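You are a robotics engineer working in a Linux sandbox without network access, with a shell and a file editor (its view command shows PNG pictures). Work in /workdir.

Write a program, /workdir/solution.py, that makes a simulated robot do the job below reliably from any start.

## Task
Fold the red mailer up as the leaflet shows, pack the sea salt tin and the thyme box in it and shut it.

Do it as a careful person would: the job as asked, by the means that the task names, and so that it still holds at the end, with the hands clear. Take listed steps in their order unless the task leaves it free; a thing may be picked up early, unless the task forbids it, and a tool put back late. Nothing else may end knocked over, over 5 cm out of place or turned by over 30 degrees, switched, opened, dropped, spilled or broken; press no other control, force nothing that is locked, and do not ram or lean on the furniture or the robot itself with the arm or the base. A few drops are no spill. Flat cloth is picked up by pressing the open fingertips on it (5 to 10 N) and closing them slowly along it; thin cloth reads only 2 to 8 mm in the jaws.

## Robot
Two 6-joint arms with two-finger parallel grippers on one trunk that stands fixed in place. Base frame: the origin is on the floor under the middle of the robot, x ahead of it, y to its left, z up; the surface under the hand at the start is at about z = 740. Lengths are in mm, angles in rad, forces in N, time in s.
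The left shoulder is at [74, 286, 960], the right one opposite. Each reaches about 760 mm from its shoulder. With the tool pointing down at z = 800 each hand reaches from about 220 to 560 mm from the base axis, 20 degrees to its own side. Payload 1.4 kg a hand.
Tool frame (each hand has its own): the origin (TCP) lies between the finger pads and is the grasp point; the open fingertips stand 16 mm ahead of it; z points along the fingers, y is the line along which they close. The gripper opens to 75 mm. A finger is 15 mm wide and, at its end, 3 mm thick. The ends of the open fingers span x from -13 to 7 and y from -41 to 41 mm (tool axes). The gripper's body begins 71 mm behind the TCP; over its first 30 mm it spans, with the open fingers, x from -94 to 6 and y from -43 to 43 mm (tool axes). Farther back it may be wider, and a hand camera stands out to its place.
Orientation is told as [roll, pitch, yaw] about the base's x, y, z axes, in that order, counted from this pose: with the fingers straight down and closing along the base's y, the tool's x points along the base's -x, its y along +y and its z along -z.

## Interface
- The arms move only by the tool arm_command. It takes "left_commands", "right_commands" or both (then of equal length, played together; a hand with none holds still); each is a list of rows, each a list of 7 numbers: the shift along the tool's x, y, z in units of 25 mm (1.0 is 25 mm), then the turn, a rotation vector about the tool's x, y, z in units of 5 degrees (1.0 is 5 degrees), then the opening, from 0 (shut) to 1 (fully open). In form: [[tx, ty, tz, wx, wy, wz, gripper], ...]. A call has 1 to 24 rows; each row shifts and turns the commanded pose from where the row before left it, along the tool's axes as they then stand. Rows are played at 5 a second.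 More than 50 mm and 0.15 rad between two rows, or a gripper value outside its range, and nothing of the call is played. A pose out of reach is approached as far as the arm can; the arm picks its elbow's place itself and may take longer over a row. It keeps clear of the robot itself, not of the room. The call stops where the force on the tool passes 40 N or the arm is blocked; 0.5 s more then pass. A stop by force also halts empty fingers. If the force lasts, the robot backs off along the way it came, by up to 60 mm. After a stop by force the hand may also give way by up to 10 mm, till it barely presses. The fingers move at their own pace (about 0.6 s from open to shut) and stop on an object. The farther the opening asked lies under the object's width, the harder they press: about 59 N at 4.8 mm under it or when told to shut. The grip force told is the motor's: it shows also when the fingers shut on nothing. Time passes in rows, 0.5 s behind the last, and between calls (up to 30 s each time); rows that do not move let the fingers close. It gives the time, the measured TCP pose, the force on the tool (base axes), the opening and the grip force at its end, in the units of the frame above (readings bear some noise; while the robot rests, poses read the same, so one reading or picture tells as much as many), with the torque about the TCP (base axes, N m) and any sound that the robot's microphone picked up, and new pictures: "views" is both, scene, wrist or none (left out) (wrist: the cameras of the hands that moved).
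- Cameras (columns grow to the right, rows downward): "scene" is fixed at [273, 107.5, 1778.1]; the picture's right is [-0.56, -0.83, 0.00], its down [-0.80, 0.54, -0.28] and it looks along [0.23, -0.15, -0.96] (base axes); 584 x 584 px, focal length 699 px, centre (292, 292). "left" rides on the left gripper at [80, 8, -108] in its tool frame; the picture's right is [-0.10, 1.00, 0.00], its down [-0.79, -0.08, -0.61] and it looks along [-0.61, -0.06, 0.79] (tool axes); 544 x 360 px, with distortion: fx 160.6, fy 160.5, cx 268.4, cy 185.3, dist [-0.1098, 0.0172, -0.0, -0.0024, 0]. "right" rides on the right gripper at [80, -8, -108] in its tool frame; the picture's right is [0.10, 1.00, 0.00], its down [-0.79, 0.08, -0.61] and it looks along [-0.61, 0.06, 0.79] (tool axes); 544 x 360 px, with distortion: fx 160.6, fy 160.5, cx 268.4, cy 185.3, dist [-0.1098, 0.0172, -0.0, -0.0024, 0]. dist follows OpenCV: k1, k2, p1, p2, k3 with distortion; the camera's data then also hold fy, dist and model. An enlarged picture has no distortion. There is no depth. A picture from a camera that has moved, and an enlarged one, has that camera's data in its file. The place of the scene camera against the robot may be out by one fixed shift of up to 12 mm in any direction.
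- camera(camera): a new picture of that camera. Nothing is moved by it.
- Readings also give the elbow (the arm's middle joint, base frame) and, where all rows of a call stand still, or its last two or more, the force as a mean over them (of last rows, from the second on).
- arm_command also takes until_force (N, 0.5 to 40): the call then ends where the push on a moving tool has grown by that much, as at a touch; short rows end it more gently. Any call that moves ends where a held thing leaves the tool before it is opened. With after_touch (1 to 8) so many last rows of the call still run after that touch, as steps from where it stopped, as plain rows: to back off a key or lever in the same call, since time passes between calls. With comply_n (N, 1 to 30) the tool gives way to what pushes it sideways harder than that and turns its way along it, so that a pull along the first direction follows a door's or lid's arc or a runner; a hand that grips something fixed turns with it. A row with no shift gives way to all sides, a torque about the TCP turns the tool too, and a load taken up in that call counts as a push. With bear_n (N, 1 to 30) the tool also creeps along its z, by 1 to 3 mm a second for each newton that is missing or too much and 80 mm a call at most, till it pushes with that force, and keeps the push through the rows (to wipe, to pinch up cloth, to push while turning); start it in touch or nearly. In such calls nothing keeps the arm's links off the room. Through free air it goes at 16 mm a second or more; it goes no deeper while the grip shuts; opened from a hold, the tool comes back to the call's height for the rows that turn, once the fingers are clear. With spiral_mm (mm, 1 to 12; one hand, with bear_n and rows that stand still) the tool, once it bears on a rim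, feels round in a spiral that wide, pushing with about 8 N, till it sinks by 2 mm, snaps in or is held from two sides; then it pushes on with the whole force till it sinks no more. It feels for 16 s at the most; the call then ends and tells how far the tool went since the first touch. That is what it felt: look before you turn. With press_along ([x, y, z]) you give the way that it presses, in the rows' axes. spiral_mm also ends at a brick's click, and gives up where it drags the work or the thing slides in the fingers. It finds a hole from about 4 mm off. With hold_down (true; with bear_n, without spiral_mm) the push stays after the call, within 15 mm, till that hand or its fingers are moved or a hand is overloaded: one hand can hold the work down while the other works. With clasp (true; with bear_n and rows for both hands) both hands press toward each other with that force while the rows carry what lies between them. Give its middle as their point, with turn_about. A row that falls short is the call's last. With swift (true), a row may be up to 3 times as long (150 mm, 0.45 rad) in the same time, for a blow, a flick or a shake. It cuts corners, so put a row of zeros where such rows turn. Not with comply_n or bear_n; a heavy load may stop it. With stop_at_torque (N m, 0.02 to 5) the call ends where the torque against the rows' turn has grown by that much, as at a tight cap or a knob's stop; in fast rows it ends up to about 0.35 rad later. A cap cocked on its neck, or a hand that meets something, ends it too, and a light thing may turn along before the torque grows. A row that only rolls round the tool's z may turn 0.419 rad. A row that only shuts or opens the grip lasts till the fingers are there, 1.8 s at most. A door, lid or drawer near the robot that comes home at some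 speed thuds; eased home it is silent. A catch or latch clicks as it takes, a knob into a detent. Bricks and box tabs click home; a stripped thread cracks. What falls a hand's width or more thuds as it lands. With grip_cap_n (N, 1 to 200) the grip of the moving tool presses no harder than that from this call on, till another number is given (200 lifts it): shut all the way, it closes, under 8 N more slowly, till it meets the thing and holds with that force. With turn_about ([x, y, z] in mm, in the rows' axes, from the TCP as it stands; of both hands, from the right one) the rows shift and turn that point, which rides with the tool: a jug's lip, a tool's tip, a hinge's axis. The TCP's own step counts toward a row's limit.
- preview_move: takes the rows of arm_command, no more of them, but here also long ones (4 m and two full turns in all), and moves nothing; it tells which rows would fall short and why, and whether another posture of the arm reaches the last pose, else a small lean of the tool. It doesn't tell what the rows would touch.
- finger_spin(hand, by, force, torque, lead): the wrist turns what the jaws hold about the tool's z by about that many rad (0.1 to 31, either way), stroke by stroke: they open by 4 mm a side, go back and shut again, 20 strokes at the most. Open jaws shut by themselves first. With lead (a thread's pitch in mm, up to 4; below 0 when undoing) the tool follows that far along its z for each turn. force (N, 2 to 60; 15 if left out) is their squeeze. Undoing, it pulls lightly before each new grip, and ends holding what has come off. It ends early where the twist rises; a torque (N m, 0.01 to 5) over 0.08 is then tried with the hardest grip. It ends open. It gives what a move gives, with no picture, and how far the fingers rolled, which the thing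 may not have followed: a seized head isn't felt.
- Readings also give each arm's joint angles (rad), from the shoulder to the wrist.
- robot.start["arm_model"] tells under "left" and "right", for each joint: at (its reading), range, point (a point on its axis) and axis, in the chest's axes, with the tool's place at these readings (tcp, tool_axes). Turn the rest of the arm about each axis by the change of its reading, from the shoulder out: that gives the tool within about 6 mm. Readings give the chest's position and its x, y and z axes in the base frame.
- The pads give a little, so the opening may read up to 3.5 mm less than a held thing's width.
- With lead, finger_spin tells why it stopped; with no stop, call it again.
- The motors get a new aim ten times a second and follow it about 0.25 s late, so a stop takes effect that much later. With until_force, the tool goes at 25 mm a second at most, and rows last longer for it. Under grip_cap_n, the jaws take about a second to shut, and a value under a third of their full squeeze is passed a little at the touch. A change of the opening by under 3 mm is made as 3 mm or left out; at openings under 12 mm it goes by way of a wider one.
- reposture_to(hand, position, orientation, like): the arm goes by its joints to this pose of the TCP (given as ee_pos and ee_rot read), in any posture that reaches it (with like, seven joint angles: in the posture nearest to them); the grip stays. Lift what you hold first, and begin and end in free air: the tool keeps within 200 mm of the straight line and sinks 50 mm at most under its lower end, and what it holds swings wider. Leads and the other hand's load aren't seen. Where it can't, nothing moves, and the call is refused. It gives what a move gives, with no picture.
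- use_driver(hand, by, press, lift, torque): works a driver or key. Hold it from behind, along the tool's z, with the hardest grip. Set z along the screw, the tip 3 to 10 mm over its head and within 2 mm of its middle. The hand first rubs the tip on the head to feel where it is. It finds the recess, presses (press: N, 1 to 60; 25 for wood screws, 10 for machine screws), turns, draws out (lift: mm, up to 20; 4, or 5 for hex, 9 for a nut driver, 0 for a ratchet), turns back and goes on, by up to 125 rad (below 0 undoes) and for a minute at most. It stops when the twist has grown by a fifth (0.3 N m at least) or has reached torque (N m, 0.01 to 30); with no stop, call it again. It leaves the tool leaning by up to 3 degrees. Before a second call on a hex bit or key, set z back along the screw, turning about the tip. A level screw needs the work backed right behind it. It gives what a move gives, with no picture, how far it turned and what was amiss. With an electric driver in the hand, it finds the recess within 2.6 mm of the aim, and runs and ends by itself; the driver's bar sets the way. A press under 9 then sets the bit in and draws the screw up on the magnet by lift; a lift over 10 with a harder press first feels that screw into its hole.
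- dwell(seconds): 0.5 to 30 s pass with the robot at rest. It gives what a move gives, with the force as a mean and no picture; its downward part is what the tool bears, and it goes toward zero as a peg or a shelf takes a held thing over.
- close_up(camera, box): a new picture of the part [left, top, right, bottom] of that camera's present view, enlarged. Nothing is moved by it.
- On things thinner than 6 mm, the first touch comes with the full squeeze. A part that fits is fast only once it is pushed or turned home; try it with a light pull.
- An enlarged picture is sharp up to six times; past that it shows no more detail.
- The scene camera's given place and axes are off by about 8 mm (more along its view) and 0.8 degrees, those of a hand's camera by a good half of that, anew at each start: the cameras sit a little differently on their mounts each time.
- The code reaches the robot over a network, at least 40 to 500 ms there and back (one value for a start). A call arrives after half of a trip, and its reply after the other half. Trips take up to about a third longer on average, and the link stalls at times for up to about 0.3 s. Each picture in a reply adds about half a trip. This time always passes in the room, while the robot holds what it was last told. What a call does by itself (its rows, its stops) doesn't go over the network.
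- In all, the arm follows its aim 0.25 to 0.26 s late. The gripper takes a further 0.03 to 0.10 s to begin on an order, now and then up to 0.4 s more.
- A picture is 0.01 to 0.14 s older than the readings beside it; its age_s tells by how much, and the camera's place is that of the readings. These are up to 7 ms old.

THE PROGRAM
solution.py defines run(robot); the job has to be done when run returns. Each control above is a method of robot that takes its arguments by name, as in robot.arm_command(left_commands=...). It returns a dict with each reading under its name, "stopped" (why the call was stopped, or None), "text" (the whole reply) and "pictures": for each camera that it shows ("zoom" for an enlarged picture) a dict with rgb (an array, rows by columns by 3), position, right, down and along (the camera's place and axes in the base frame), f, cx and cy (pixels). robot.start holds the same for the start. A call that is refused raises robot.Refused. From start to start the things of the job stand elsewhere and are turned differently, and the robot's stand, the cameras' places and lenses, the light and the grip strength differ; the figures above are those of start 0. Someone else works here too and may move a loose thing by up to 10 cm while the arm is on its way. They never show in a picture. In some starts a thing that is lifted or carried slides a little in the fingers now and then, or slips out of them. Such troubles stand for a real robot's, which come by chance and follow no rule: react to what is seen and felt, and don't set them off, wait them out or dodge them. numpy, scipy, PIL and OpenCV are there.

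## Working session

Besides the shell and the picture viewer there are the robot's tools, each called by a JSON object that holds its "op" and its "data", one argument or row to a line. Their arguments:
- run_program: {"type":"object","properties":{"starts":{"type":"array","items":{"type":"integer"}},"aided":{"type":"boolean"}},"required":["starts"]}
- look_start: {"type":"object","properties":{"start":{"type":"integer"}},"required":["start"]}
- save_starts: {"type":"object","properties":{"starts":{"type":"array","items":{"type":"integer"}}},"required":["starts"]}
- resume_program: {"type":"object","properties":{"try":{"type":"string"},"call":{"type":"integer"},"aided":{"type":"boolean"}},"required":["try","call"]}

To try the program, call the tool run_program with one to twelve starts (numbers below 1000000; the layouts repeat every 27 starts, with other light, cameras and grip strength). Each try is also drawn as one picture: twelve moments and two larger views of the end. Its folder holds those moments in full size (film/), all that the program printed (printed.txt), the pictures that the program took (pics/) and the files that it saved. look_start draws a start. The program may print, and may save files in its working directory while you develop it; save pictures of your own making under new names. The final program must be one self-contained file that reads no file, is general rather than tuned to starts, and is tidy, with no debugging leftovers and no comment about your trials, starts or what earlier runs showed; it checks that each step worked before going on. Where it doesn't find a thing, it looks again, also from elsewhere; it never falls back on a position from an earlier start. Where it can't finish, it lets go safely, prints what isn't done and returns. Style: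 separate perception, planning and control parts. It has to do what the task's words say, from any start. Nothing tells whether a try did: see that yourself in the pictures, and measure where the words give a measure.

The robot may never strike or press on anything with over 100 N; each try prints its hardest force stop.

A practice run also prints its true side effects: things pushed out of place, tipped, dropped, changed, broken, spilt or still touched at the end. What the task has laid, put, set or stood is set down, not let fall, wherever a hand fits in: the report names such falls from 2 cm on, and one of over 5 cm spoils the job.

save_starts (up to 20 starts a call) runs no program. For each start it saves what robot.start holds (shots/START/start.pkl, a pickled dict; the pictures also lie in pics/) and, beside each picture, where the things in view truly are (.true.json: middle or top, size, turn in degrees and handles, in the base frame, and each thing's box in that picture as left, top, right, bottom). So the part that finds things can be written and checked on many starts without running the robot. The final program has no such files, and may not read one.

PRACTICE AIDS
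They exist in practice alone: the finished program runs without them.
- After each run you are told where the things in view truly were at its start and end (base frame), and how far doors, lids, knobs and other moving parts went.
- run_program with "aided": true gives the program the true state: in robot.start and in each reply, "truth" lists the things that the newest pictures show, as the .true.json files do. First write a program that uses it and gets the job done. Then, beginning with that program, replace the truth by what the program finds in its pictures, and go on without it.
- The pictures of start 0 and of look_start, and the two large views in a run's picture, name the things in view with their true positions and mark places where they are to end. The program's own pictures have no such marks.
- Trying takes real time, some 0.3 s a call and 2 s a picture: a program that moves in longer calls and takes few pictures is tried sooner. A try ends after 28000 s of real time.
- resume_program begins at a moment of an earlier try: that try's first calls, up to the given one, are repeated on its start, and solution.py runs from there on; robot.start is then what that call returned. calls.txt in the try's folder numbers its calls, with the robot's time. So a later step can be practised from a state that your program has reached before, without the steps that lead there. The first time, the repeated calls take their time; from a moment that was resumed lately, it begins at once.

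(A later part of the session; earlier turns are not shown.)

```bash
cd /workdir && cat src/job.py
```

```text
class Worker:
    """Keeps track of the mailer and the items, and has the hands' basic skills."""

    def __init__(self, robot):
        self.rig = Rig(robot)
        self.arms = self.rig.arms
        self.eyes = Eyes(self.rig)
        self.state = {**FLAT, 'x': 385, 'y': 0, 'yaw': -90}
        self.expected = {}
        self.locked = {('top', -1): 0, ('top', 1): 0}
        self.places = {}
        self.holds = {}
        self.bench = None

    def go(self, s, *moves, within=None):
        """Queue moves that are given in the mailer's frame, or within another."""
        where = footing(self.state) if within is None else within
        for move in moves:
            self.arms[s].to(*move._replace(goal=None if move.goal is None else where @ move.goal,
                                           force=where[:3, :3] @ move.force))

    def do(self, s, moves, **options):
        self.go(s, *moves)
        self.rig.play(**options)

    def reach(self, s, moves, within=2, tries=3):
        self.go(s, *moves)
        self.rig.settle(self.arms[s], within=within, tries=tries)

    def approach(self, s, moves):
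        """Bring a hand up to the mailer, and make sure that this is still where it was."""
        before = footing(self.state)
        self.reach(s, moves)
        self.look()
        if apart(before, footing(self.state)) > 7:
            raise Trouble('the mailer has moved')

    def touch(self, s, hand, force):
        self.arms[s].to(hand, step=4).to(force=-force * Z, rows=4)

    def lift_off(self, s, height=70):
        arm = self.arms[s].to(rows=3)
        arm.to(up(12, arm.aim), step=6).to(up(height - 12, arm.aim))

    def stand_by(self, *sides, where=WATCH):
        middle = place(np.clip(self.state['x'], 375, 440), np.clip(self.state['y'], -120, 120), -90)
        for s in sides or self.arms:
            if s not in self.holds:
                self.arms[s].to(middle @ tilted(s, *where), 0)

    def let_go(self, *sides):
        """Open the hands that hold the mailer and take them away from it."""
        for s in sides or self.arms:
            if held := self.holds.pop(s, None):
                arm = self.arms[s].to(rows=3).to(gap=30, rows=3)
                arm.to(up(60, arm.aim) if held == 'front' else back_off(80, arm.aim), step=15)
                self.stand_by(s)
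                self.rig.play()

    def withdraw(self):
        """From wherever they are, the hands set down what they carry, open a little and back away."""
        for s, arm in sorted(self.arms.items(), key=lambda pair: pair[0] in self.holds):
            held = self.holds.pop(s, None)
            with contextlib.suppress(Trouble):
                if held in ITEMS:
                    arm.to(up(COUNTER + 6 - apply(arm.aim, TIP)[2], arm.aim), step=8)
                    self.rig.play(until_force=8)
            with contextlib.suppress(Trouble):
                arm.to(arm.pose, rows=2).to(gap=min(STROKE, arm.width + 20), rows=3)
                arm.to(up(10, back_off(60, arm.aim)), step=12).to(up(40, arm.aim))
                self.rig.play(grip_cap_n=200)
            with contextlib.suppress(Trouble):
                self.stand_by(s)
                self.rig.play()

    def overview(self, where):
        for s, arm in self.arms.items():
            arm.to(place(385, 0, -90) @ tilted(s, *where), 0)
        return self.eyes.views()

    def survey(self):
        """Find the flat blank, calibrate arms and cameras on it, find the items and map the counter."""
        for where in SURVEYS:
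            views = self.overview(where)
            for s, arm in self.arms.items():
                for hand in CALIBRATION + SURVEYS[:1]:
                    arm.to(place(385, 0, -90) @ tilted(s, *hand), step=40)
                    views.append(self.eyes.view(arm.side))
            views.append(self.eyes.view('scene'))
            if state := self.eyes.calibrate(views):
                break
        else:
            raise Trouble('the flat mailer was not found')
        self.state = state
        for item in ITEMS:
            self.search(item, views[-1:])
        self.bench = Bench(*map_counter(views, state, self.places.values()))

    def look(self):
        """Bring the mailer's state up to date from where the hands are; failing that, search for it."""
        guess = {**self.state, **self.expected}
        points = np.vstack(footprint(self.state) + footprint(guess))
        state = track_mailer(self.eyes.views(points), self.state, self.expected, self.locked)
        state = state or track_mailer(self.eyes.views(), self.state, self.expected, self.locked, 120)
        if not state:
            raise Trouble('the mailer was lost from sight')
        self.state, self.expected = state, {}

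    def review(self):
        self.stand_by()
        self.look()

    def recover(self):
        """Get clear and find the mailer again, if need be from elsewhere."""
        self.withdraw()
        for where in [WATCH] + SURVEYS:
            with contextlib.suppress(Trouble):
                self.stand_by(where=where)
                return self.look()
        raise Trouble('the mailer was not found')

    def sight(self, item, guess):
        """The item's pose, if a close-up shows it near a guess; the hand's own camera counts first when near."""
        arm = self.arms[item.side]
        near = np.linalg.norm((arm.aim - guess)[:3, 3]) < 180
        for name in (arm.side, 'scene') if near else ('scene', arm.side):
            if view := self.eyes.view(name, apply(guess, corners((-55, -65, 0), (55, 65, ITEM_HEIGHT)))):
                where, clarity = fit_item([view], item, guess, {'x': 4, 'y': 4, 'yaw': 6})
                if clarity > 0.45:
                    return where
        return None

    def search(self, item, views=()):
        """Find an item on the counter, in views at hand or else in new ones from several places."""
        for batch in itertools.chain([views], map(self.overview, SURVEYS)):
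            for view in batch:
                guess, match = search_item(view, item)
                if match > 0.12 and (where := self.sight(item, guess)) is not None:
                    self.places[item] = where
                    return
        raise Trouble(f'the {item.name} was not found')

    def confirm(self, item, where):
        """Where the item lies, a hand being about to touch it; trouble if that is not where it was."""
        self.places.pop(item, None)
        seen = self.sight(item, where)
        if seen is not None:
            self.places[item] = seen
        if seen is None or apart(seen, where) > 25:
            raise Trouble(f'the {item.name} has moved')
        return seen

    def slide(self, paths, force):
        """The hands press their fingertips down and take what is under them along the paths."""
        rows = max(steps_between(*path[:2], 12, 0.1) for path in paths.values())
        for s, path in paths.items():
            self.touch(s, path[0], force)
            pushes = [force * (0.6 * unit(apply(b, TIP) - apply(a, TIP)) - Z) for a, b in zip(path, path[1:])]
            self.arms[s].to(force=pushes[0], rows=2)
            for hand, push in zip(path[1:], pushes):
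                self.arms[s].to(hand, force=push, rows=rows)
        self.rig.play()
        for s in paths:
            self.arms[s].to(self.arms[s].pose, force=-force * Z, rows=2)
            self.lift_off(s)

    def pick(self, item):
        """Take an item off the counter, first sliding it into reach if need be."""
        arm = self.arms[item.side]
        for _ in range(3):
            if item not in self.places:
                self.search(item)
            if (where := easier_end(arm.model, self.places[item], self.state)) is not None:
                break
            self.rig.settle(arm.to(up(40, pull_path(arm.model, self.places[item])[0]), 0))
            path = pull_path(arm.model, self.confirm(item, self.places[item]))
            del self.places[item]
            self.rig.settle(arm.to(up(8, path[0])))
            self.slide({item.side: path}, 6)
        else:
            raise Trouble(f'the {item.name} is out of reach')
        arm.to(up(90, where @ ITEM_GRASP), STROKE).to(up(45, where @ ITEM_GRASP))
        grasp = self.confirm(item, where) @ ITEM_GRASP
        del self.places[item]
        self.rig.settle(arm.to(up(22, grasp)))
        self.rig.settle(arm.to(grasp), tries=2)
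        arm.to(gap=0, rows=0).to(rows=6)
        self.rig.play(grip_cap_n=12)
        self.holds[item.side] = item
        arm.to(up(12, grasp), step=6)
        self.check_held(item)

    def check_held(self, item):
        self.rig.play()
        if abs(self.arms[item.side].width - item.width) > 8:
            del self.holds[item.side]
            raise Trouble(f'the {item.name} is not in the hand')

    def hold_front(self, s, goal):
        """A hand takes the mailer by its front wall, moves it to the goal and holds it down there."""
        if self.holds.get(s) == 'front':
            return
        if self.holds:
            self.let_go()
            self.look()
        self.approach(s, [Move(up(55, on_front_wall(s, self.state['front'])), 34)])
        self.reach(s, [Move(on_front_wall(s, self.state['front']), step=12)], 1.5, 2)
        self.do(s, [Move(gap=0, rows=7), Move(rows=2)], grip_cap_n=200)
        self.holds[s] = 'front'
        self.expected.update(spot_of(goal), front=89)
        for k in range(1, 5):
            self.go(s, Move(on_front_wall(s, 89.5)), within=mix(footing(self.state), goal, k / 4))
        self.rig.settle(self.arms[s])
        self.go(s, Move(force=-18 * Z, rows=4))
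        self.look()
        if apart(footing(self.state), goal) > 20:
            raise Trouble('the front wall is not held')

    def hold_tuck(self, s):
        """A hand takes the tuck by its faces."""
        def grasp():
            return on_tuck(s, self.state['lid'], self.state['tuck'], self.state['back'])

        self.approach(s, [Move(shift(s * 50 * X) @ back_off(70, grasp()), 40), Move(back_off(55, grasp()))])
        self.do(s, [Move(grasp(), step=12), Move(gap=0, rows=8), Move(rows=2)], grip_cap_n=200)
        self.holds[s] = 'tuck'

    def push_through(self, s, stages, within, seconds):
        """Push a flap round stage by stage, and hold it there till its crease has set."""
        for stage in stages:
            self.reach(s, stage, within, 1)
        self.rig.ask('dwell', seconds=seconds)


class Job(Worker):
    """The steps of the leaflet, each with the check that tells whether it is done."""

    def __init__(self, robot):
        super().__init__(robot)
        self.packed = set()
        self.wing_limits = {-1: 147, 1: 147}

    def steps(self):
        """Each step's name, check and action."""
        def step(name, check, action, *arguments):
            return name, functools.partial(check, *arguments), functools.partial(action, *arguments)

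        def past(angle):
            return lambda hinge: self.state[hinge] > angle

        yield 'look round', lambda: self.bench, self.survey
        for item in ITEMS:
            yield step(f'put the {item.name} aside', self.is_aside, self.put_aside, item)
        for panel in FLIPS:
            yield step('break the creases', self.is_flipped, self.flip, panel)
        yield 'raise the front wall', lambda: self.state['front'] > 68, self.raise_front
        yield 'raise the back wall', lambda: self.state['back'] > 70, self.raise_back
        for s in (1, -1):
            for ear in EAR_HAND:
                yield step('fold the ears in', past(72), self.fold_ear, (ear, s))
            yield step('roll the side walls in', self.is_rolled, self.roll_side, s)
        for item in ITEMS:
            yield step(f'pack the {item.name}', self.packed.__contains__, self.pack, item)
        yield 'fold the tuck', lambda: self.state['tuck'] > 50, self.fold_tuck
        for s in (-1, 1):
            yield step('fold the wings', past(86), self.fold_wing, ('wing', s))
        yield 'shut the lid', self.is_shut, self.shut

    def complete(self, check, action, tries=5):
        """Act until the check holds, starting afresh after any trouble."""
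        reason = 'it does not hold'
        for _ in range(tries):
            if check():
                return
            try:
                action()
            except Trouble as trouble:
                reason = trouble
                self.recover()
        if not check():
            raise Trouble(reason)

    def is_aside(self, item):
        return item in self.places and not (cover(item_corners(item, self.places[item]), 3)
                                            & self.bench.needed(footing(self.state))).any()

    def put_aside(self, item):
        arm = self.arms[item.side]
        self.pick(item)
        where = self.bench.parking(arm.model, arm.aim, self.bench.needed(footing(self.state)))
        arm.to(up(12, where @ ITEM_GRASP), step=20)
        self.rig.settle(arm, within=3)
        self.check_held(item)
        arm.to(where @ ITEM_GRASP, force=-2 * Z, step=4).to(gap=item.width - 3, rows=0).to(gap=STROKE, rows=4)
        arm.to(up(80, arm.aim), step=20)
        del self.holds[item.side]
        self.confirm(item, where)
        self.stand_by(item.side)

    def bring_blank(self):
        """Two fingertips drag the blank to where it is first folded."""
        for _ in range(8):
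            if apart(footing(self.state), self.bench.flip) < 20:
                return
            before, goal = footing(self.state), self.bench.next_stroke(footing(self.state))
            paths = drag_paths(self.state, goal)
            for s, path in paths.items():
                self.arms[s].to(up(80, path[0]), 0).to(up(8, path[0]), step=15)
            self.rig.settle(*self.arms.values(), within=2)
            self.look()
            if apart(before, footing(self.state)) > 12:
                raise Trouble('the mailer has moved')
            self.expected.update(spot_of(goal))
            self.slide(paths, 11)
            self.review()
        raise Trouble('the blank does not follow the fingers')

    def is_flipped(self, panel):
        return np.degrees(np.arccos(panel_poses(self.state)[panel][2, 2])) > (9 if panel in CENTRAL else 13)

    def flip(self, panel):
        self.bring_blank()
        s, moves = FLIPS[panel][0], flip_moves(panel)
        self.approach(s, moves['approach'])
        self.reach(s, moves['approach'][1:], 1.5)
        self.expected[panel] = 17
        self.do(s, moves['press'])
        self.do(s, moves['squeeze'], grip_cap_n=15)
        self.do(s, moves['swing'])
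        self.do(s, moves['release'], grip_cap_n=15)
        self.review()

    def raise_front(self):
        self.bring_blank()

        def plan():
            back = inverse(footing(self.state))
            return front_moves(self.state['front'], back @ self.bench.swing, back @ self.bench.push)

        self.approach(-1, plan()['approach'])
        moves = plan()
        self.expected.update(spot_of(self.bench.push), front=82, tip=10)
        self.do(-1, moves['fork'])
        self.do(-1, moves['grasp'], grip_cap_n=200)
        self.do(-1, moves['fold'])
        self.rig.ask('dwell', seconds=12)
        self.reach(-1, moves['return'])
        self.do(-1, moves['release'])
        self.review()

    def raise_back(self):
        if apart(footing(self.state), self.bench.push) > 35:
            self.hold_front(-1, self.bench.push)
            self.let_go()
            self.look()
        moves = back_moves()
        self.approach(-1, [Move(up(110, BACK_HOLDER), 0), Move(up(40, BACK_HOLDER))])
        self.expected.update(back=82, tip=0)
        self.reach(-1, [Move(up(8, BACK_HOLDER), step=15)], 3)
        self.touch(-1, footing(self.state) @ BACK_HOLDER, 28)
        self.reach(1, moves['approach'], 3)
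        self.go(1, *moves['enter'])
        self.push_through(1, moves['stages'], 6, 0.5)
        angle = 128
        for _ in range(4):
            self.expected.update(back=min(angle, 142), lid=0)
            self.look()
            if self.state['back'] > 141.5:
                break
            angle = min(156, angle + min(12, 144.5 - self.state['back']))
            self.reach(1, [back_push(angle)], 6, 1)
        self.rig.ask('dwell', seconds=12)
        self.expected.update(back=84, lid=0)
        self.do(1, moves['release'])
        self.lift_off(-1, 110)
        self.review()

    def fold_ear(self, ear):
        s, moves = ear[1], ear_moves(*ear, self.state)
        self.hold_front(-s, self.bench.fold)
        self.expected[ear] = 87
        self.reach(s, moves['approach'], 3, 2)
        self.push_through(s, moves['stages'], 4, 12)
        self.do(s, moves['release'])
        self.review()

    def is_rolled(self, s):
        return ('outer', s) in self.locked

    def roll_side(self, s):
        arm, clicks = self.arms[s], self.rig.clicks
        self.hold_front(-s, self.bench.fold)
        for moves in upright_moves(s).values():
            self.do(s, moves)
        moves = side_moves(s, self.state)
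        done = {('outer', s): 90, ('top', s): 94, ('inner', s): 86, **{(ear, s): 90 for ear in EAR_HAND}}
        self.locked.pop(('top', s), None)
        self.expected.update(done, back=89)
        if self.state['outer', s] < 70:
            self.reach(s, moves['approach'], 2, 2)
            self.do(s, moves['enter'])
            self.reach(s, moves['raise'], 4, 1)
            self.reach(s, moves['lower'], 2, 2)
            self.push_through(s, moves['stages'], 4, 8)
        else:
            self.reach(s, moves['above'])
        self.reach(s, moves['straddle'], 3, 2)
        self.do(s, moves['narrow'], grip_cap_n=200)
        self.do(s, moves['squeeze'])
        for grip, phase in ((6, 'ease'), (9, 'regrip'), (4, 'regrip')):
            for stroke in [moves[phase]] + [[move] for move in moves['draw']]:
                if self.rig.clicks < clicks + 2:
                    self.do(s, stroke, grip_cap_n=grip)
        arm.to(arm.pose, rows=3)
        self.rig.play(grip_cap_n=2)
        self.do(s, [Move(gap=40, rows=6)], grip_cap_n=200)
        arm.to(up(70, arm.aim))
        self.reach(s, [Move(up(25, on_wall_top(s)), 0), Move(up(7, on_wall_top(s)), step=8)])
        self.do(s, [Move(on_wall_top(s), step=3), Move(force=-24 * Z, rows=12)])
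        self.lift_off(s, 30)
        self.review()
        if self.rig.clicks > clicks and self.state['outer', s] > 84:
            self.locked.update(done)
            if self.is_rolled(-s):
                self.locked.update(front=90, back=90)

    def pack(self, item):
        s, arm = item.side, self.arms[item.side]
        if apart(footing(self.state), self.bench.pack) > 15:
            self.let_go()
            self.hold_front(1, self.bench.pack)
        self.let_go()
        self.pick(item)
        self.go(s, *pack_moves(item, ITEM_GRASP)['beside'])
        self.check_held(item)
        self.look()
        self.approach(s, pack_moves(item, ITEM_GRASP)['over'])
        self.check_held(item)
        held = arm.pose @ inverse(ITEM_GRASP)
        seen, clarity = fit_item([self.eyes.view(arm.side)], item, held, {'x': 0.5, 'y': 3})
        moves = pack_moves(item, inverse(seen) @ arm.pose if clarity > 0.3 else ITEM_GRASP)
        self.reach(s, moves['align'], 1.5)
        self.reach(s, moves['lower'], 1.5, 2)
        self.do(s, moves['rest'])
        del self.holds[s]
        self.do(s, moves['release'])
        self.stand_by(s, where=PEEK)
        if self.sight(item, footing(self.state) @ berth(item)) is not None:
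            self.packed.add(item)
        self.review()

    def fold_tuck(self):
        self.hold_front(-1, self.bench.pack)
        self.hold_tuck(1)
        moves = tuck_moves(1)
        self.expected.update(lid=-5, tuck=68)
        self.do(1, moves['fold'])
        self.rig.ask('dwell', seconds=10)
        self.reach(1, moves['return'], 3, 2)
        self.do(1, [Move(force=-10 * Z, rows=3)])
        self.let_go(-1)
        self.look()

    def fold_wing(self, wing):
        s = wing[1]
        if self.holds.get(-s) != 'tuck':
            self.let_go()
            self.look()
            self.hold_tuck(-s)
            self.expected.update(lid=-5, tuck=68)
            self.reach(-s, [Move(on_tuck(-s, -5, 70))], 3, 2)
            self.go(-s, Move(force=-10 * Z, rows=3))
            self.look()
        if self.state[wing] > 60:
            self.wing_limits[s] = min(170, self.wing_limits[s] + (92 - self.state[wing]) / 0.6)
        moves = wing_moves(s, self.state, self.wing_limits[s])
        self.expected[wing] = 93
        self.reach(s, moves['approach'], 3, 2)
        self.push_through(s, moves['stages'], 4, 12)
        self.do(s, moves['release'])
        self.review()

    def is_shut(self):
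        return self.state['back'] + self.state['lid'] > 176 and self.state['tuck'] > 80

    def shut(self):
        self.let_go()
        self.review()
        self.approach(1, lid_moves(1, self.state)['approach'])
        moves = lid_moves(1, self.state)
        self.expected.update({'lid': 91, 'tuck': 90, ('wing', -1): 90, ('wing', 1): 90})
        for stage in moves['bend']:
            self.reach(1, stage, 2.5, 2)
        self.do(1, moves['pinch'], grip_cap_n=200)
        for stage in moves['steer']:
            self.reach(1, stage, 3, 1)
        for phase in ('open', 'lower', 'press'):
            self.do(1, moves[phase])
        self.rig.ask('dwell', seconds=10)
        self.lift_off(1, 60)
        self.review()


def run(robot):
    job = Job(robot)
    steps = list(job.steps())
    for number, (_, check, action) in enumerate(steps):
        try:
            job.complete(check, action)
        except Trouble as trouble:
            job.withdraw()
            print(f'Stopped: {trouble}. Not done:', ', '.join(dict.fromkeys(step[0] for step in steps[number:])))
            return
    print('The mailer is folded, packed and shut.')
```

```bash
cd /workdir && cat src/plan.py
```

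```text
# ---------------------------------------------------------------- planning
# Hand poses are given in the mailer's frame for the right hand (s = 1) and mirrored for the left (s = -1).

Move = collections.namedtuple('Move', 'goal gap force at step rows', defaults=(None, None, (0, 0, 0), TIP, 30, 1))

SURVEYS = [(430, -60, 200, 20, 0, -90), (330, 130, 170, 10, -25, -90), (230, 20, 170, 0, 0, -90)]
WATCH = (230, 30, 130, 25, 0, -90)
PEEK = (125, -15, 100, 15, 0, -150)
CALIBRATION = [(20, 40, 70, 10, -20, 35), (110, -50, 110, 10, 20, 15), (20, 60, 120, -20, -35, -60),
               (0, 40, 70, -20, -20, -145), (100, -30, 80, 45, 25, -165), (100, -40, 120, 35, -30, -130),
               (-20, 70, 70, 45, -30, -130), WATCH]
DRAG_SPOTS = np.array([(u, v, BOARD) for u in range(-130, 131, 20) for v in (-30, 0, 30)]
                      + [(u, v, BOARD) for u in (-195, -175, 175, 195) for v in (-25, 0, 25)]
                      + [(u, v, BOARD) for u in range(-60, 61, 20) for v in (-85, -65, 70, 95, 130, 160, 190)])

# panel: (hand, where one finger presses, way to the edge, side of the camera, lean, distance to the edge, swing)
FLIPS = {('inner', 1): (1, (152, 0), X, -Y, 8, 61, 45), 'front': (1, (40, -47), -Y, X, 15, 60, 45),
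         'back': (1, (100, 45), Y, X, 15, 63, 48), ('inner', -1): (-1, (-152, 0), -X, -Y, 12, 61, 45)}

# The hand's (outward lean, backward lean, heading, height) as it pushes an ear through 0, 70 and 140 degrees.
EAR_HAND = {'back_ear': [(46, 2, -91, 17), (38, -35, -95, 16), (12, -42, -85, 15)],
            'front_ear': [(34, -14, 18, 17), (44, -2, 8, 16), (37, 3, -13, 15)]}
WING_HAND = [(51, 2, -92), (52, -14, -95), (42, -44, -104), (35, -50, -106)]


def tilted(s, u, v, w, out, back, heading, at=TIP):
    """The hand with its point at (u, v, w), leaning outward and toward the lid, its camera on the heading's side."""
    rot = rotvec(np.radians([-back, s * out, 0])) @ turn(Z, 270 + s * (heading - 90)) @ TOOL_DOWN
    return pose(rot, [s * u, v, w] - rot @ at)


def pointing(point, z, x, at=TIP):
    """The hand with its point at a place, its fingers along z and its camera toward x."""
    z = unit(z)
    y = unit(np.cross(z, x))
    rot = np.stack([np.cross(y, z), y, z], 1)
    return pose(rot, point - rot @ at)


def slanted(point, bearing, slope, camera=1):
    """The hand reaching a point from a bearing and at a slope, with its camera to one side."""
    body = turn(Z, bearing) @ turn(Y, -slope) @ X
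    return pointing(point, -body, camera * turn(Z, bearing - 90) @ X)


def up(height, tool):
    return shift(height * Z) @ tool


def back_off(distance, tool):
    return tool @ shift(-distance * Z)


def blend(a, b, share, at=TIP):
    """A pose between two others; the point at goes straight."""
    rot = a[:3, :3] @ rotvec(rotlog(a[:3, :3].T @ b[:3, :3]) * share)
    return pose(rot, apply(a, at) * (1 - share) + apply(b, at) * share - rot @ at)


def mix(a, b, share):
    return blend(a, b, np.clip(share, 0, 1), np.zeros(3))


def lookup(x, xs, rows):
    return [np.interp(x, xs, column) for column in zip(*rows)]


def in_thirds(rows):
    return [lookup(k / 3, range(len(rows)), rows) for k in range(3 * len(rows) - 2)]


def spot_of(where):
    return {'x': where[0, 3], 'y': where[1, 3], 'yaw': np.degrees(np.arctan2(where[1, 0], where[0, 0]))}


def apart(a, b):
    """How far two places on the counter differ, a degree counting as two millimetres."""
    change = spot_of(inverse(a) @ b)
    return np.linalg.norm([change['x'], change['y'], 2 * change['yaw']])


def crease_moment(length, angle):
    """What it takes (N mm) to hold a crease at an angle."""
    return 0.9 * length * np.clip(angle / 40, 0, 1)


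class Bench:
    """Where on the counter each stage of the work is done."""

    def __init__(self, edge, taken):
        self.edge, self.taken = edge, taken
        room = room_from(taken) - room_from(~taken)
        far = np.vstack([outline for where in self.flat_places(0, 0) for outline in self.flat_outlines(where)])
        points = np.vstack([far[far[:, 0] > 200], [(10, 300, 0), (10, -300, 0)]])
        needs = np.r_[[6] * (len(points) - 2), 75, 75]

        def cost(spot):
            lack = np.maximum(0, needs - room[cell_of(points + (*spot, 0))])
            return lack[:-2].max() ** 2 + (lack[-2:] ** 2).sum() + 0.1 * ((spot[0] - 390) ** 2 + spot[1] ** 2)

        nearest = max(edge + 74, 350)
        x, y = min(itertools.product(np.arange(nearest, max(nearest, 390) + 1, 4), range(-80, 81, 5)), key=cost)
        self.flip, _, self.swing, self.push = self.flat_places(x, y)
        self.fold, self.pack = place(max(400, edge + 68), y, -90), place(max(420, edge + 72), 0, -90)

    @staticmethod
    def flat_places(x, y):
        return place(x, y, -113), place(x - 12, y, -97), place(min(x - 30, 365), y, -72), place(x - 15, y + 10, -126)

    @staticmethod
    def flat_outlines(where):
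        return footprint({**FLAT, **spot_of(where)})

    def next_stroke(self, now):
        """Where one drag should take the flat blank. It makes large turns about its middle, clear of the leaflet."""
        yaw, left = spot_of(now)['yaw'], spot_of(inverse(now) @ self.flip)['yaw']
        if abs(left) < 62:
            return self.flip
        middle = self.flip[:3, 3] + 20 * X
        if np.linalg.norm(apply(now, 45 * Y) - middle) < 45:
            yaw += left / np.ceil(abs(left) / 58)
        return place(*middle[:2], yaw) @ shift(-45 * Y)

    def needed(self, now):
        """The cells that the blank and the hands will pass over."""
        way = [now]
        while way[-1] is not self.flip:
            way.append(self.next_stroke(way[-1]))
        way += [self.swing, self.push]
        hulls = [np.vstack(self.flat_outlines(mix(a, b, k / 4))) for a, b in zip(way, way[1:]) for k in range(1, 5)]
        zones = [(self.fold, (-290, -110), (290, 60)), (self.fold, (-130, 0), (130, 300)),
                 (self.push, (90, 130), (200, 220)), (self.flip, (-90, -165), (60, 0))]
        hulls += [apply(where, corners((*low, 0), (*high, 0))) for where, low, high in zones]
        return np.any([cover(hull) for hull in hulls], 0)

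    def parking(self, model, now, needed):
        """A place for an item out of the way and within reach, lying along the way to the arm."""
        room = room_from(needed | self.taken | (MAP[..., 0] < self.edge))
        reach = MAP[..., :2] - model.kin.base[:2]
        distance = np.linalg.norm(reach, axis=2)
        merit = (np.minimum(room, 68) - 0.02 * np.linalg.norm(MAP - now[:3, 3], axis=2)
                 - np.abs(distance - distance.clip(290, 560)) - np.maximum(0, np.abs(reach[..., 1]) - 170))
        best = np.unravel_index(merit.argmax(), merit.shape)
        return place(*MAP[best][:2], np.degrees(np.arctan2(*reach[best][::-1])) - 90)


def item_corners(item, where):
    return apply(where, corners((-item.width / 2, -item.length / 2, 0), (item.width / 2, item.length / 2, 0)))


ITEM_GRASP = tilted(1, 0, -9, 5, 0, -30, -90)


def easier_end(model, where, state):
    """The item's frame, turned so that the hand reaches its grasp best, clear of the mailer; None if neither way."""
    raised = np.array([point[:2] for point in np.vstack(footprint(state)) if point[2] > COUNTER + 30] + [(0, 0)])

    def ease(option):
        bulk = apply(option @ ITEM_GRASP, [(100, 0, -110), (0, 0, -85), (-80, 0, -60)])
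        clearance = np.linalg.norm(bulk[:, None, :2] - raised, axis=2).min()
        return min(clearance / 100 - 0.45, *(model.ease(up(height, option @ ITEM_GRASP)) for height in (0, 70)))

    best = max(where, where @ pose(turn(Z, 180)), key=ease)
    return best if ease(best) > 0.12 else None


def pull_path(model, where):
    """Poses in which a fingertip on top of an item slides it to where the arm grasps at ease."""
    reach = where[:2, 3] - model.kin.base[:2]
    distance, way = np.linalg.norm(reach), unit([*reach, 0])
    travel = np.clip(400 - distance, -150, 70)
    return [slanted(where[:3, 3] + ITEM_HEIGHT * Z + way * step, np.degrees(np.arctan2(-way[1], -way[0])),
                    np.interp(distance + step, [220, 450, 740], [105, 80, 25]), -np.sign(model.kin.base[1]))
            for step in np.linspace(0, travel, 7)]


def drag_paths(state, goal):
    """For each hand, the poses in which its fingertip takes a flat part of the blank along to the goal."""
    poses = panel_poses(state)
    raised = [panel[3].astype(np.float32) for name, panel in PANELS.items() if poses[name][2, 2] < 0.998]
    spots = [spot for spot in DRAG_SPOTS if all(cv2.pointPolygonTest(r, tuple(spot[:2]), True) < -12 for r in raised)]
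    ways = np.array([apply(mix(footing(state), goal, k / 6), spots) for k in range(7)])
    cost = {s: (np.linalg.norm(ways[..., :2] - (395, -s * 150), axis=2) ** 4).mean(0) for s in (-1, 1)}
    between = (ways[:, :, None, 1] - ways[:, None, :, 1]).min(0)
    total = cost[-1][:, None] + cost[1] + 1e7 * np.maximum(0, 190 - between) ** 2
    return {s: [pointing(point, (max(0, point[0] - 430) / 300, s * max(0.3, 0.5 + s * point[1] / 400), -1),
                         (-1, -0.4 * s, 0)) for point in ways[:, spot]]
            for s, spot in zip((-1, 1), np.unravel_index(total.argmin(), total.shape))}


def flip_moves(name):
    """One finger holds the blank down; the other squeezes a flap's edge, and swings up till the crease yields."""
    _, spot, out, camera, lean, length, swing = FLIPS[name]
    z = turn(np.cross(Z, camera), lean) @ -Z
    finger, wide, middle = -np.sign(np.cross(z, camera) @ out), min(STROKE, length + 12), np.array([6, 0, 16])

    def pressing(gap):
        return middle + finger * (gap / 2 + 1.5) * Y

    def hand(angle, gap, height=0):
        point = np.array([*spot, BOARD + height])
        return about(point, turn(np.cross(out, Z), angle)) @ pointing(point, z, camera, pressing(gap))

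    at = pressing(length + 6)
    return {'approach': [Move(hand(-2, wide, 60), wide, at=middle), Move(hand(-2, wide, 8), at=middle, step=12)],
            'press': [Move(hand(-2, wide), at=middle, step=3), Move(force=-15 * Z, at=middle, rows=3)],
            'squeeze': [Move(gap=length - 11, force=-15 * Z, at=middle, rows=0),
                        Move(hand(-2, length + 6), force=-25 * Z, at=at, rows=5)],
            'swing': [Move(hand(swing, length + 6), force=-25 * Z, at=at)],
            'release': [Move(at=at, rows=2), Move(hand(swing - 3, wide, 8), wide, at=at, rows=3),
                        Move(hand(swing - 35, wide, 60))]}


def front_moves(angle, swing, rest):
    """The left hand forks the front wall's raised edge, and folds it over while it turns the blank into reach."""
    pitch, gap = 52, 32
    depth = np.clip((60 * sincos(angle)[0] - 6) / sincos(pitch)[0], 6, 22)

    def hand(fold, where=np.eye(4)):
        grasp = pointing((-32, depth - 112.5, BOARD / 2), (*sincos(28), 0), -X)
        return where @ panel_poses({'front': fold})['front'] @ grasp

    tips = apply(hand(pitch), corners((-4, -gap / 2 - 2.5, 16), (6, gap / 2 + 2.5, 16)))
    lowest = tips[tips[:, 2].argmin()]
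    fork = shift((0, -108.5 - lowest[1], 2 - lowest[2])) @ hand(pitch)
    return {'approach': [Move(up(30, back_off(60, fork)), gap), Move(back_off(25, fork), step=15)],
            'fork': [Move(fork, step=6)],
            'grasp': [Move(gap=0, rows=0), Move(hand(pitch), force=-2 * Z, rows=4)],
            'fold': [Move(up(1, hand(min(fold, 151), mix(np.eye(4), swing, (fold - 50) / 80))), force=-fold / 40 * Z)
                     for fold in range(60, 161, 10)],
            'return': [Move(up(1, hand(fold, mix(swing, rest, (146 - fold) / 60)))) for fold in (125, 105, 85)],
            'release': [Move(gap=30, rows=2), Move(back_off(60, hand(85, rest)))]}


BACK_HOLDER = slanted((-80, -22, BOARD), 200, 34, -1)


def back_push(angle):
    sine, cosine = sincos(angle)
    radius = np.interp(angle, [30, 70], [100, 54])
    point = (np.interp(angle, [30, 80], [70, -10]), HALF_DEPTH + radius * cosine + 4 * sine,
             BOARD / 2 + radius * sine - 4 * cosine)
    hand = slanted(point, np.interp(angle, [30, 60, 90, 140], [22, 42, 56, 58]),
                   np.interp(angle, [38, 60, 90, 140], [17, 22, 38, 62]))
    return Move(hand, force=np.array([0, -sine, cosine]) * crease_moment(170, angle) / radius, step=10)


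def back_moves():
    """The right hand gets under the raised lid and pushes the back wall over, in stages."""
    return {'approach': [Move(slanted((190, 170, 70), 20, 45), 0), Move(slanted((160, 185, 12), 15, 28))],
            'enter': [Move(slanted((112, 174, 12), 15, 28), step=12), Move(slanted((92, 162, 36), 20, 19), step=10)],
            'stages': [[back_push(angle) for angle in range(max(28, end - 20), end + 1, 10)]
                       for end in (38, 68, 98, 128)],
            'release': [Move(back_push(angle).goal, step=10) for angle in (125, 100, 70)]
            + [Move(slanted((170, 120, 80), 25, 35))]}


def on_front_wall(s, angle):
    """The grasp by which a hand moves the mailer and holds it down."""
    return panel_poses({'front': angle})['front'] @ pointing((s * 48, -96, BOARD / 2), (*sincos(-s * 44), 0), s * X)


def flap_moves(s, push, now, stages, entry):
    """A fingertip comes from the side behind a flap, pushes it round in stages, and follows it back."""
    start = push(min(-35, now - 25), 42).goal
    return {'approach': [Move(shift((s * u, v, w)) @ start, 0) for u, v, w in entry] + [Move(start, step=15)],
            'stages': [[push(angle) for angle in stage] for stage in stages],
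            'release': [Move(push(angle).goal, step=12) for angle in (stages[-1][-1] - 20, 115, 90, 60)]
            + [Move(shift((s * 60, 0, 30)) @ push(60).goal)]}


def ear_moves(name, s, state):
    end = 1 if name == 'back_ear' else -1

    def push(angle, radius=38):
        sine, cosine = sincos(angle)
        *leans, height = lookup(angle, [0, 70, 140], EAR_HAND[name])
        way = np.array([-s * sine, -end * cosine, -0.5 * np.clip(angle / 100 - 0.4, 0, 1)])
        return Move(tilted(s, 85 + radius * cosine + 5 * sine, end * (55 - radius * sine + 5 * cosine), height, *leans),
                    force=way * crease_moment(55, angle) / radius, step=10)

    stages = [range(-20, 41, 15), (55, 70, 85), (100, 115), (130, 145)]
    return flap_moves(s, push, state[name, s], stages, [(40, 0, 78), (40, 0, 8)])


def wing_moves(s, state, limit):
    lid = panel_poses(state)['lid'] @ inverse(panel_poses({'back': 90})['lid'])

    def push(angle, radius=36):
        sine, cosine = sincos(angle)
        point = apply(lid, (77 + radius * cosine + 5 * sine, HALF_DEPTH - radius * sine + 5 * cosine, 108))
        return Move(tilted(s, *point, *lookup(angle, [0, 70, 140, 170], WING_HAND)),
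                    force=np.array([-s * sine, -cosine, 0]) * crease_moment(90, angle) / radius, step=10)

    stages = [range(-8, 83, 15), np.linspace(97, limit, 5)]
    return flap_moves(s, push, state['wing', s], stages, [(80, -60, 10), (50, 0, 10)])


def upright_moves(s):
    """A push on the lid's wing from behind stands the back wall up straight."""
    def hand(u, v, w):
        return tilted(s, u, v, w, 50, -8, -80)

    beside = Move(tilted(s, 180, 20, 140, 40, -15, -60), 0)
    return {'push': [beside, Move(hand(168, 115, 135)), Move(hand(108, 115, 128)), Move(hand(108, 48, 130), step=10)],
            'release': [Move(hand(108, 85, 135), step=10), Move(hand(168, 95, 135)), beside]}


def side_moves(s, state):
    """A finger lifts a side, rolls its inner wall over the ears, and the jaws draw the tabs into their slots."""
    def finger(u, w, tilt, gap, force=(0, 0), **pace):
        v, lean = lookup(u, [100, 190], [(-12, -25), (-2, -12)])
        at = np.array([1, s * gap / 2, 16])
        return Move(about((s * u, 0, w), turn(Y, s * tilt)) @ tilted(s, u, v, w, 0, lean, -90, at), gap,
                    (s * force[0], 0, force[1]), at, **pace)

    def roll(distance, rows, effort=1):
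        """The finger stays on one point of the inner wall through rows of (outer, top, inner, tilt, gap)."""
        moves = []
        for outer, top, inner, tilt, gap in in_thirds(rows):
            if curled:
                top, inner = max(top, state['top', s]), max(inner, min(50, state['inner', s]))
            wall = panel_poses({('outer', s): outer, ('top', s): top, ('inner', s): inner})['inner', s]
            u, _, w = apply(wall, (s * (156 + distance), 0, -2))
            sine, cosine = sincos(min(175, outer + top + inner / 2))
            push = effort * (crease_moment(105, outer) / (68 + distance) + crease_moment(70, 2 * top) / (distance + 7))
            moves.append(finger(s * u, w, tilt, gap, (-push * sine, push * cosine), step=12))
        return moves

    curled = state['outer', s] > 22
    return {'approach': [finger(235, 60, 45, 0), finger(228, 8, 56, 0)],
            'enter': [finger(203, 8, 56, 0, step=8)],
            'raise': [] if curled else roll(44, [(0, 0, 20, 56, 0), (25, 5, 30, 56, 0), (55, 5, 30, 56, 0),
                                                 (82, 5, 30, 50, 0)]),
            'lower': ([] if curled else roll(44, [(82, 5, 30, 50, 0), (55, 2, 25, 56, 0), (28, 0, 20, 56, 0)], 0))
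            + roll(12, [(28, 0, 20, 56, 10)], 0),
            'stages': [roll(12, [(28, 0, 20, 56, 10), (60, 2, 22, 52, 40), (86, 5, 25, 35, 40)]),
                       roll(12, [(86, 5, 25, 35, 40), (88, 40, 40, 32, 35), (90, 95, 50, 25, 30)])],
            'above': [finger(150, 110, 0, 48), finger(58, 85, 0, 48)],
            'straddle': [finger(58, 46, 0, 48, (0, -2), rows=5), finger(56, 12, 0, 48, (1, -2), step=6)],
            'narrow': [finger(65, 13, 0, 30, rows=3)],
            'squeeze': [finger(85, 13, 0, 0, rows=3), finger(85, 13, 0, 0, rows=6)],
            'ease': [finger(85, 12, 0, 0, rows=5)],
            'draw': [finger(85, 7, 0, 0, (0, -force), rows=5) for force in (12, 18, 24)],
            'regrip': [finger(80, 12, 0, 18, rows=4), finger(80, 20, 0, 18, rows=2), finger(85, 20, 0, 0, rows=7)]}


def on_wall_top(s):
    return tilted(s, 81.5, -10, 65, 0, -25, -90, np.array([4, 0, 16]))


def berth(item):
    """An item's place in the box: against the back wall, leaving a gap in front for the tuck."""
    return shift((item.side * 33, 49.5 - item.length / 2, BOARD))


def pack_moves(item, grasp):
    """The item goes in tilted, so that the outer finger clears the side wall."""
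    def hand(u, v, height):
        return pose(turn(Y, -item.side * 12), (item.side * u, v, 8 + height)) @ grasp

    v = berth(item)[1, 3] + 1.5
    return {'beside': [Move(shift((item.side * 205, -25, 10)) @ grasp)],
            'over': [Move(hand(190, -25, 60)), Move(hand(130, -25, 72)), Move(hand(34, -20, 72))],
            'align': [Move(hand(33, 2, 64), step=12)],
            'lower': [Move(hand(33, 2, 3), step=8), Move(hand(33, v, 2), rows=2)],
            'rest': [Move(hand(33, v, 0), force=-3 * Z, rows=2)],
            'release': [Move(gap=item.width - 3, force=-3 * Z, rows=0), Move(gap=item.width + 8, rows=3),
                        Move(hand(33, v, 70), step=15), Move(hand(60, -40, 85))]}


def on_tuck(s, lid, tuck, back=90):
    grasp = pointing((s * 36, 248, BOARD / 2), (*sincos(180 + s * 58), 0), s * X)
    return panel_poses({'back': back, 'lid': lid, 'tuck': tuck})['tuck'] @ grasp


def tuck_moves(s):
    """The lid is leaned back while the tuck is bent, so that the hand hardly has to turn."""
    folds = [(np.interp(tuck, [0, 40, 80, 115], [-2, -5, -20, -45]), tuck) for tuck in range(15, 116, 10)]
    return {'fold': [Move(on_tuck(s, lid, tuck), force=turn(X, lid) @ Y * min(2.6, tuck / 25)) for lid, tuck in folds],
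            'return': [Move(on_tuck(s, lid, tuck)) for lid, tuck in ((-30, 100), (-15, 85), (-5, 70))]}


def lid_moves(s, state):
    """The jaws pinch lid and tuck into a V and steer the tuck in behind the front wall; one finger presses home."""
    def finger(point, tilt, gap, which, force=(0, 0, 0), **pace):
        at = np.array([4, which * s * (gap / 2 + 1), 16])
        hand = about(point, turn(X, tilt)) @ tilted(s, s * point[0], *point[1:], 30, 0, 0, at)
        return Move(hand, gap, force, at, **pace)

    def on_flap(lid, tuck):
        return apply(panel_poses({'back': 90, 'lid': lid, 'tuck': tuck})['tuck'], (0, 253.2, -1.5))

    def on_lid(lid):
        return apply(about((0, HALF_DEPTH, 62.6), turn(X, lid - 66)) @ steer[-1].goal, (4, -s * (pinch / 2 + 1), 16))

    lid, tuck, pinch = state['lid'], state['tuck'], 32
    bend = [finger(on_flap(*angles), tilt, 62, 1, -3.5 * min(1, k / 3) * Z, step=8)
            for k, (*angles, tilt) in enumerate(in_thirds([(lid, tuck, 15), (lid + 8, 95, 5), (12, 120, -12)]))]
    steer = [finger(on_flap(angle, 120), angle - 24, pinch, 1, turn(X, angle) @ Y * -1.5) for angle in range(18, 67, 6)]
    return {'approach': [finger(on_flap(lid, tuck) + offset, 15, 62, 1) for offset in ((s * 130, -10, 25), 18 * Z)],
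            'bend': [bend[:4], bend[4:]],
            'pinch': [finger(on_flap(12, 120), -12, pinch, 1, -2 * Z, rows=5)],
            'steer': [steer[:5], steer[5:7], steer[7:]],
            'open': [finger(on_lid(67), 28, 48, -1, -2 * Z, rows=3), finger(on_lid(68), 18, 70, -1, -2 * Z, rows=3)],
            'lower': [finger(on_lid(angle), 15, 70, -1, -5 * Z) for angle in range(72, 91, 3)],
            'press': [finger(on_lid(90), 15, 70, -1, -20 * Z, rows=12)]}
```

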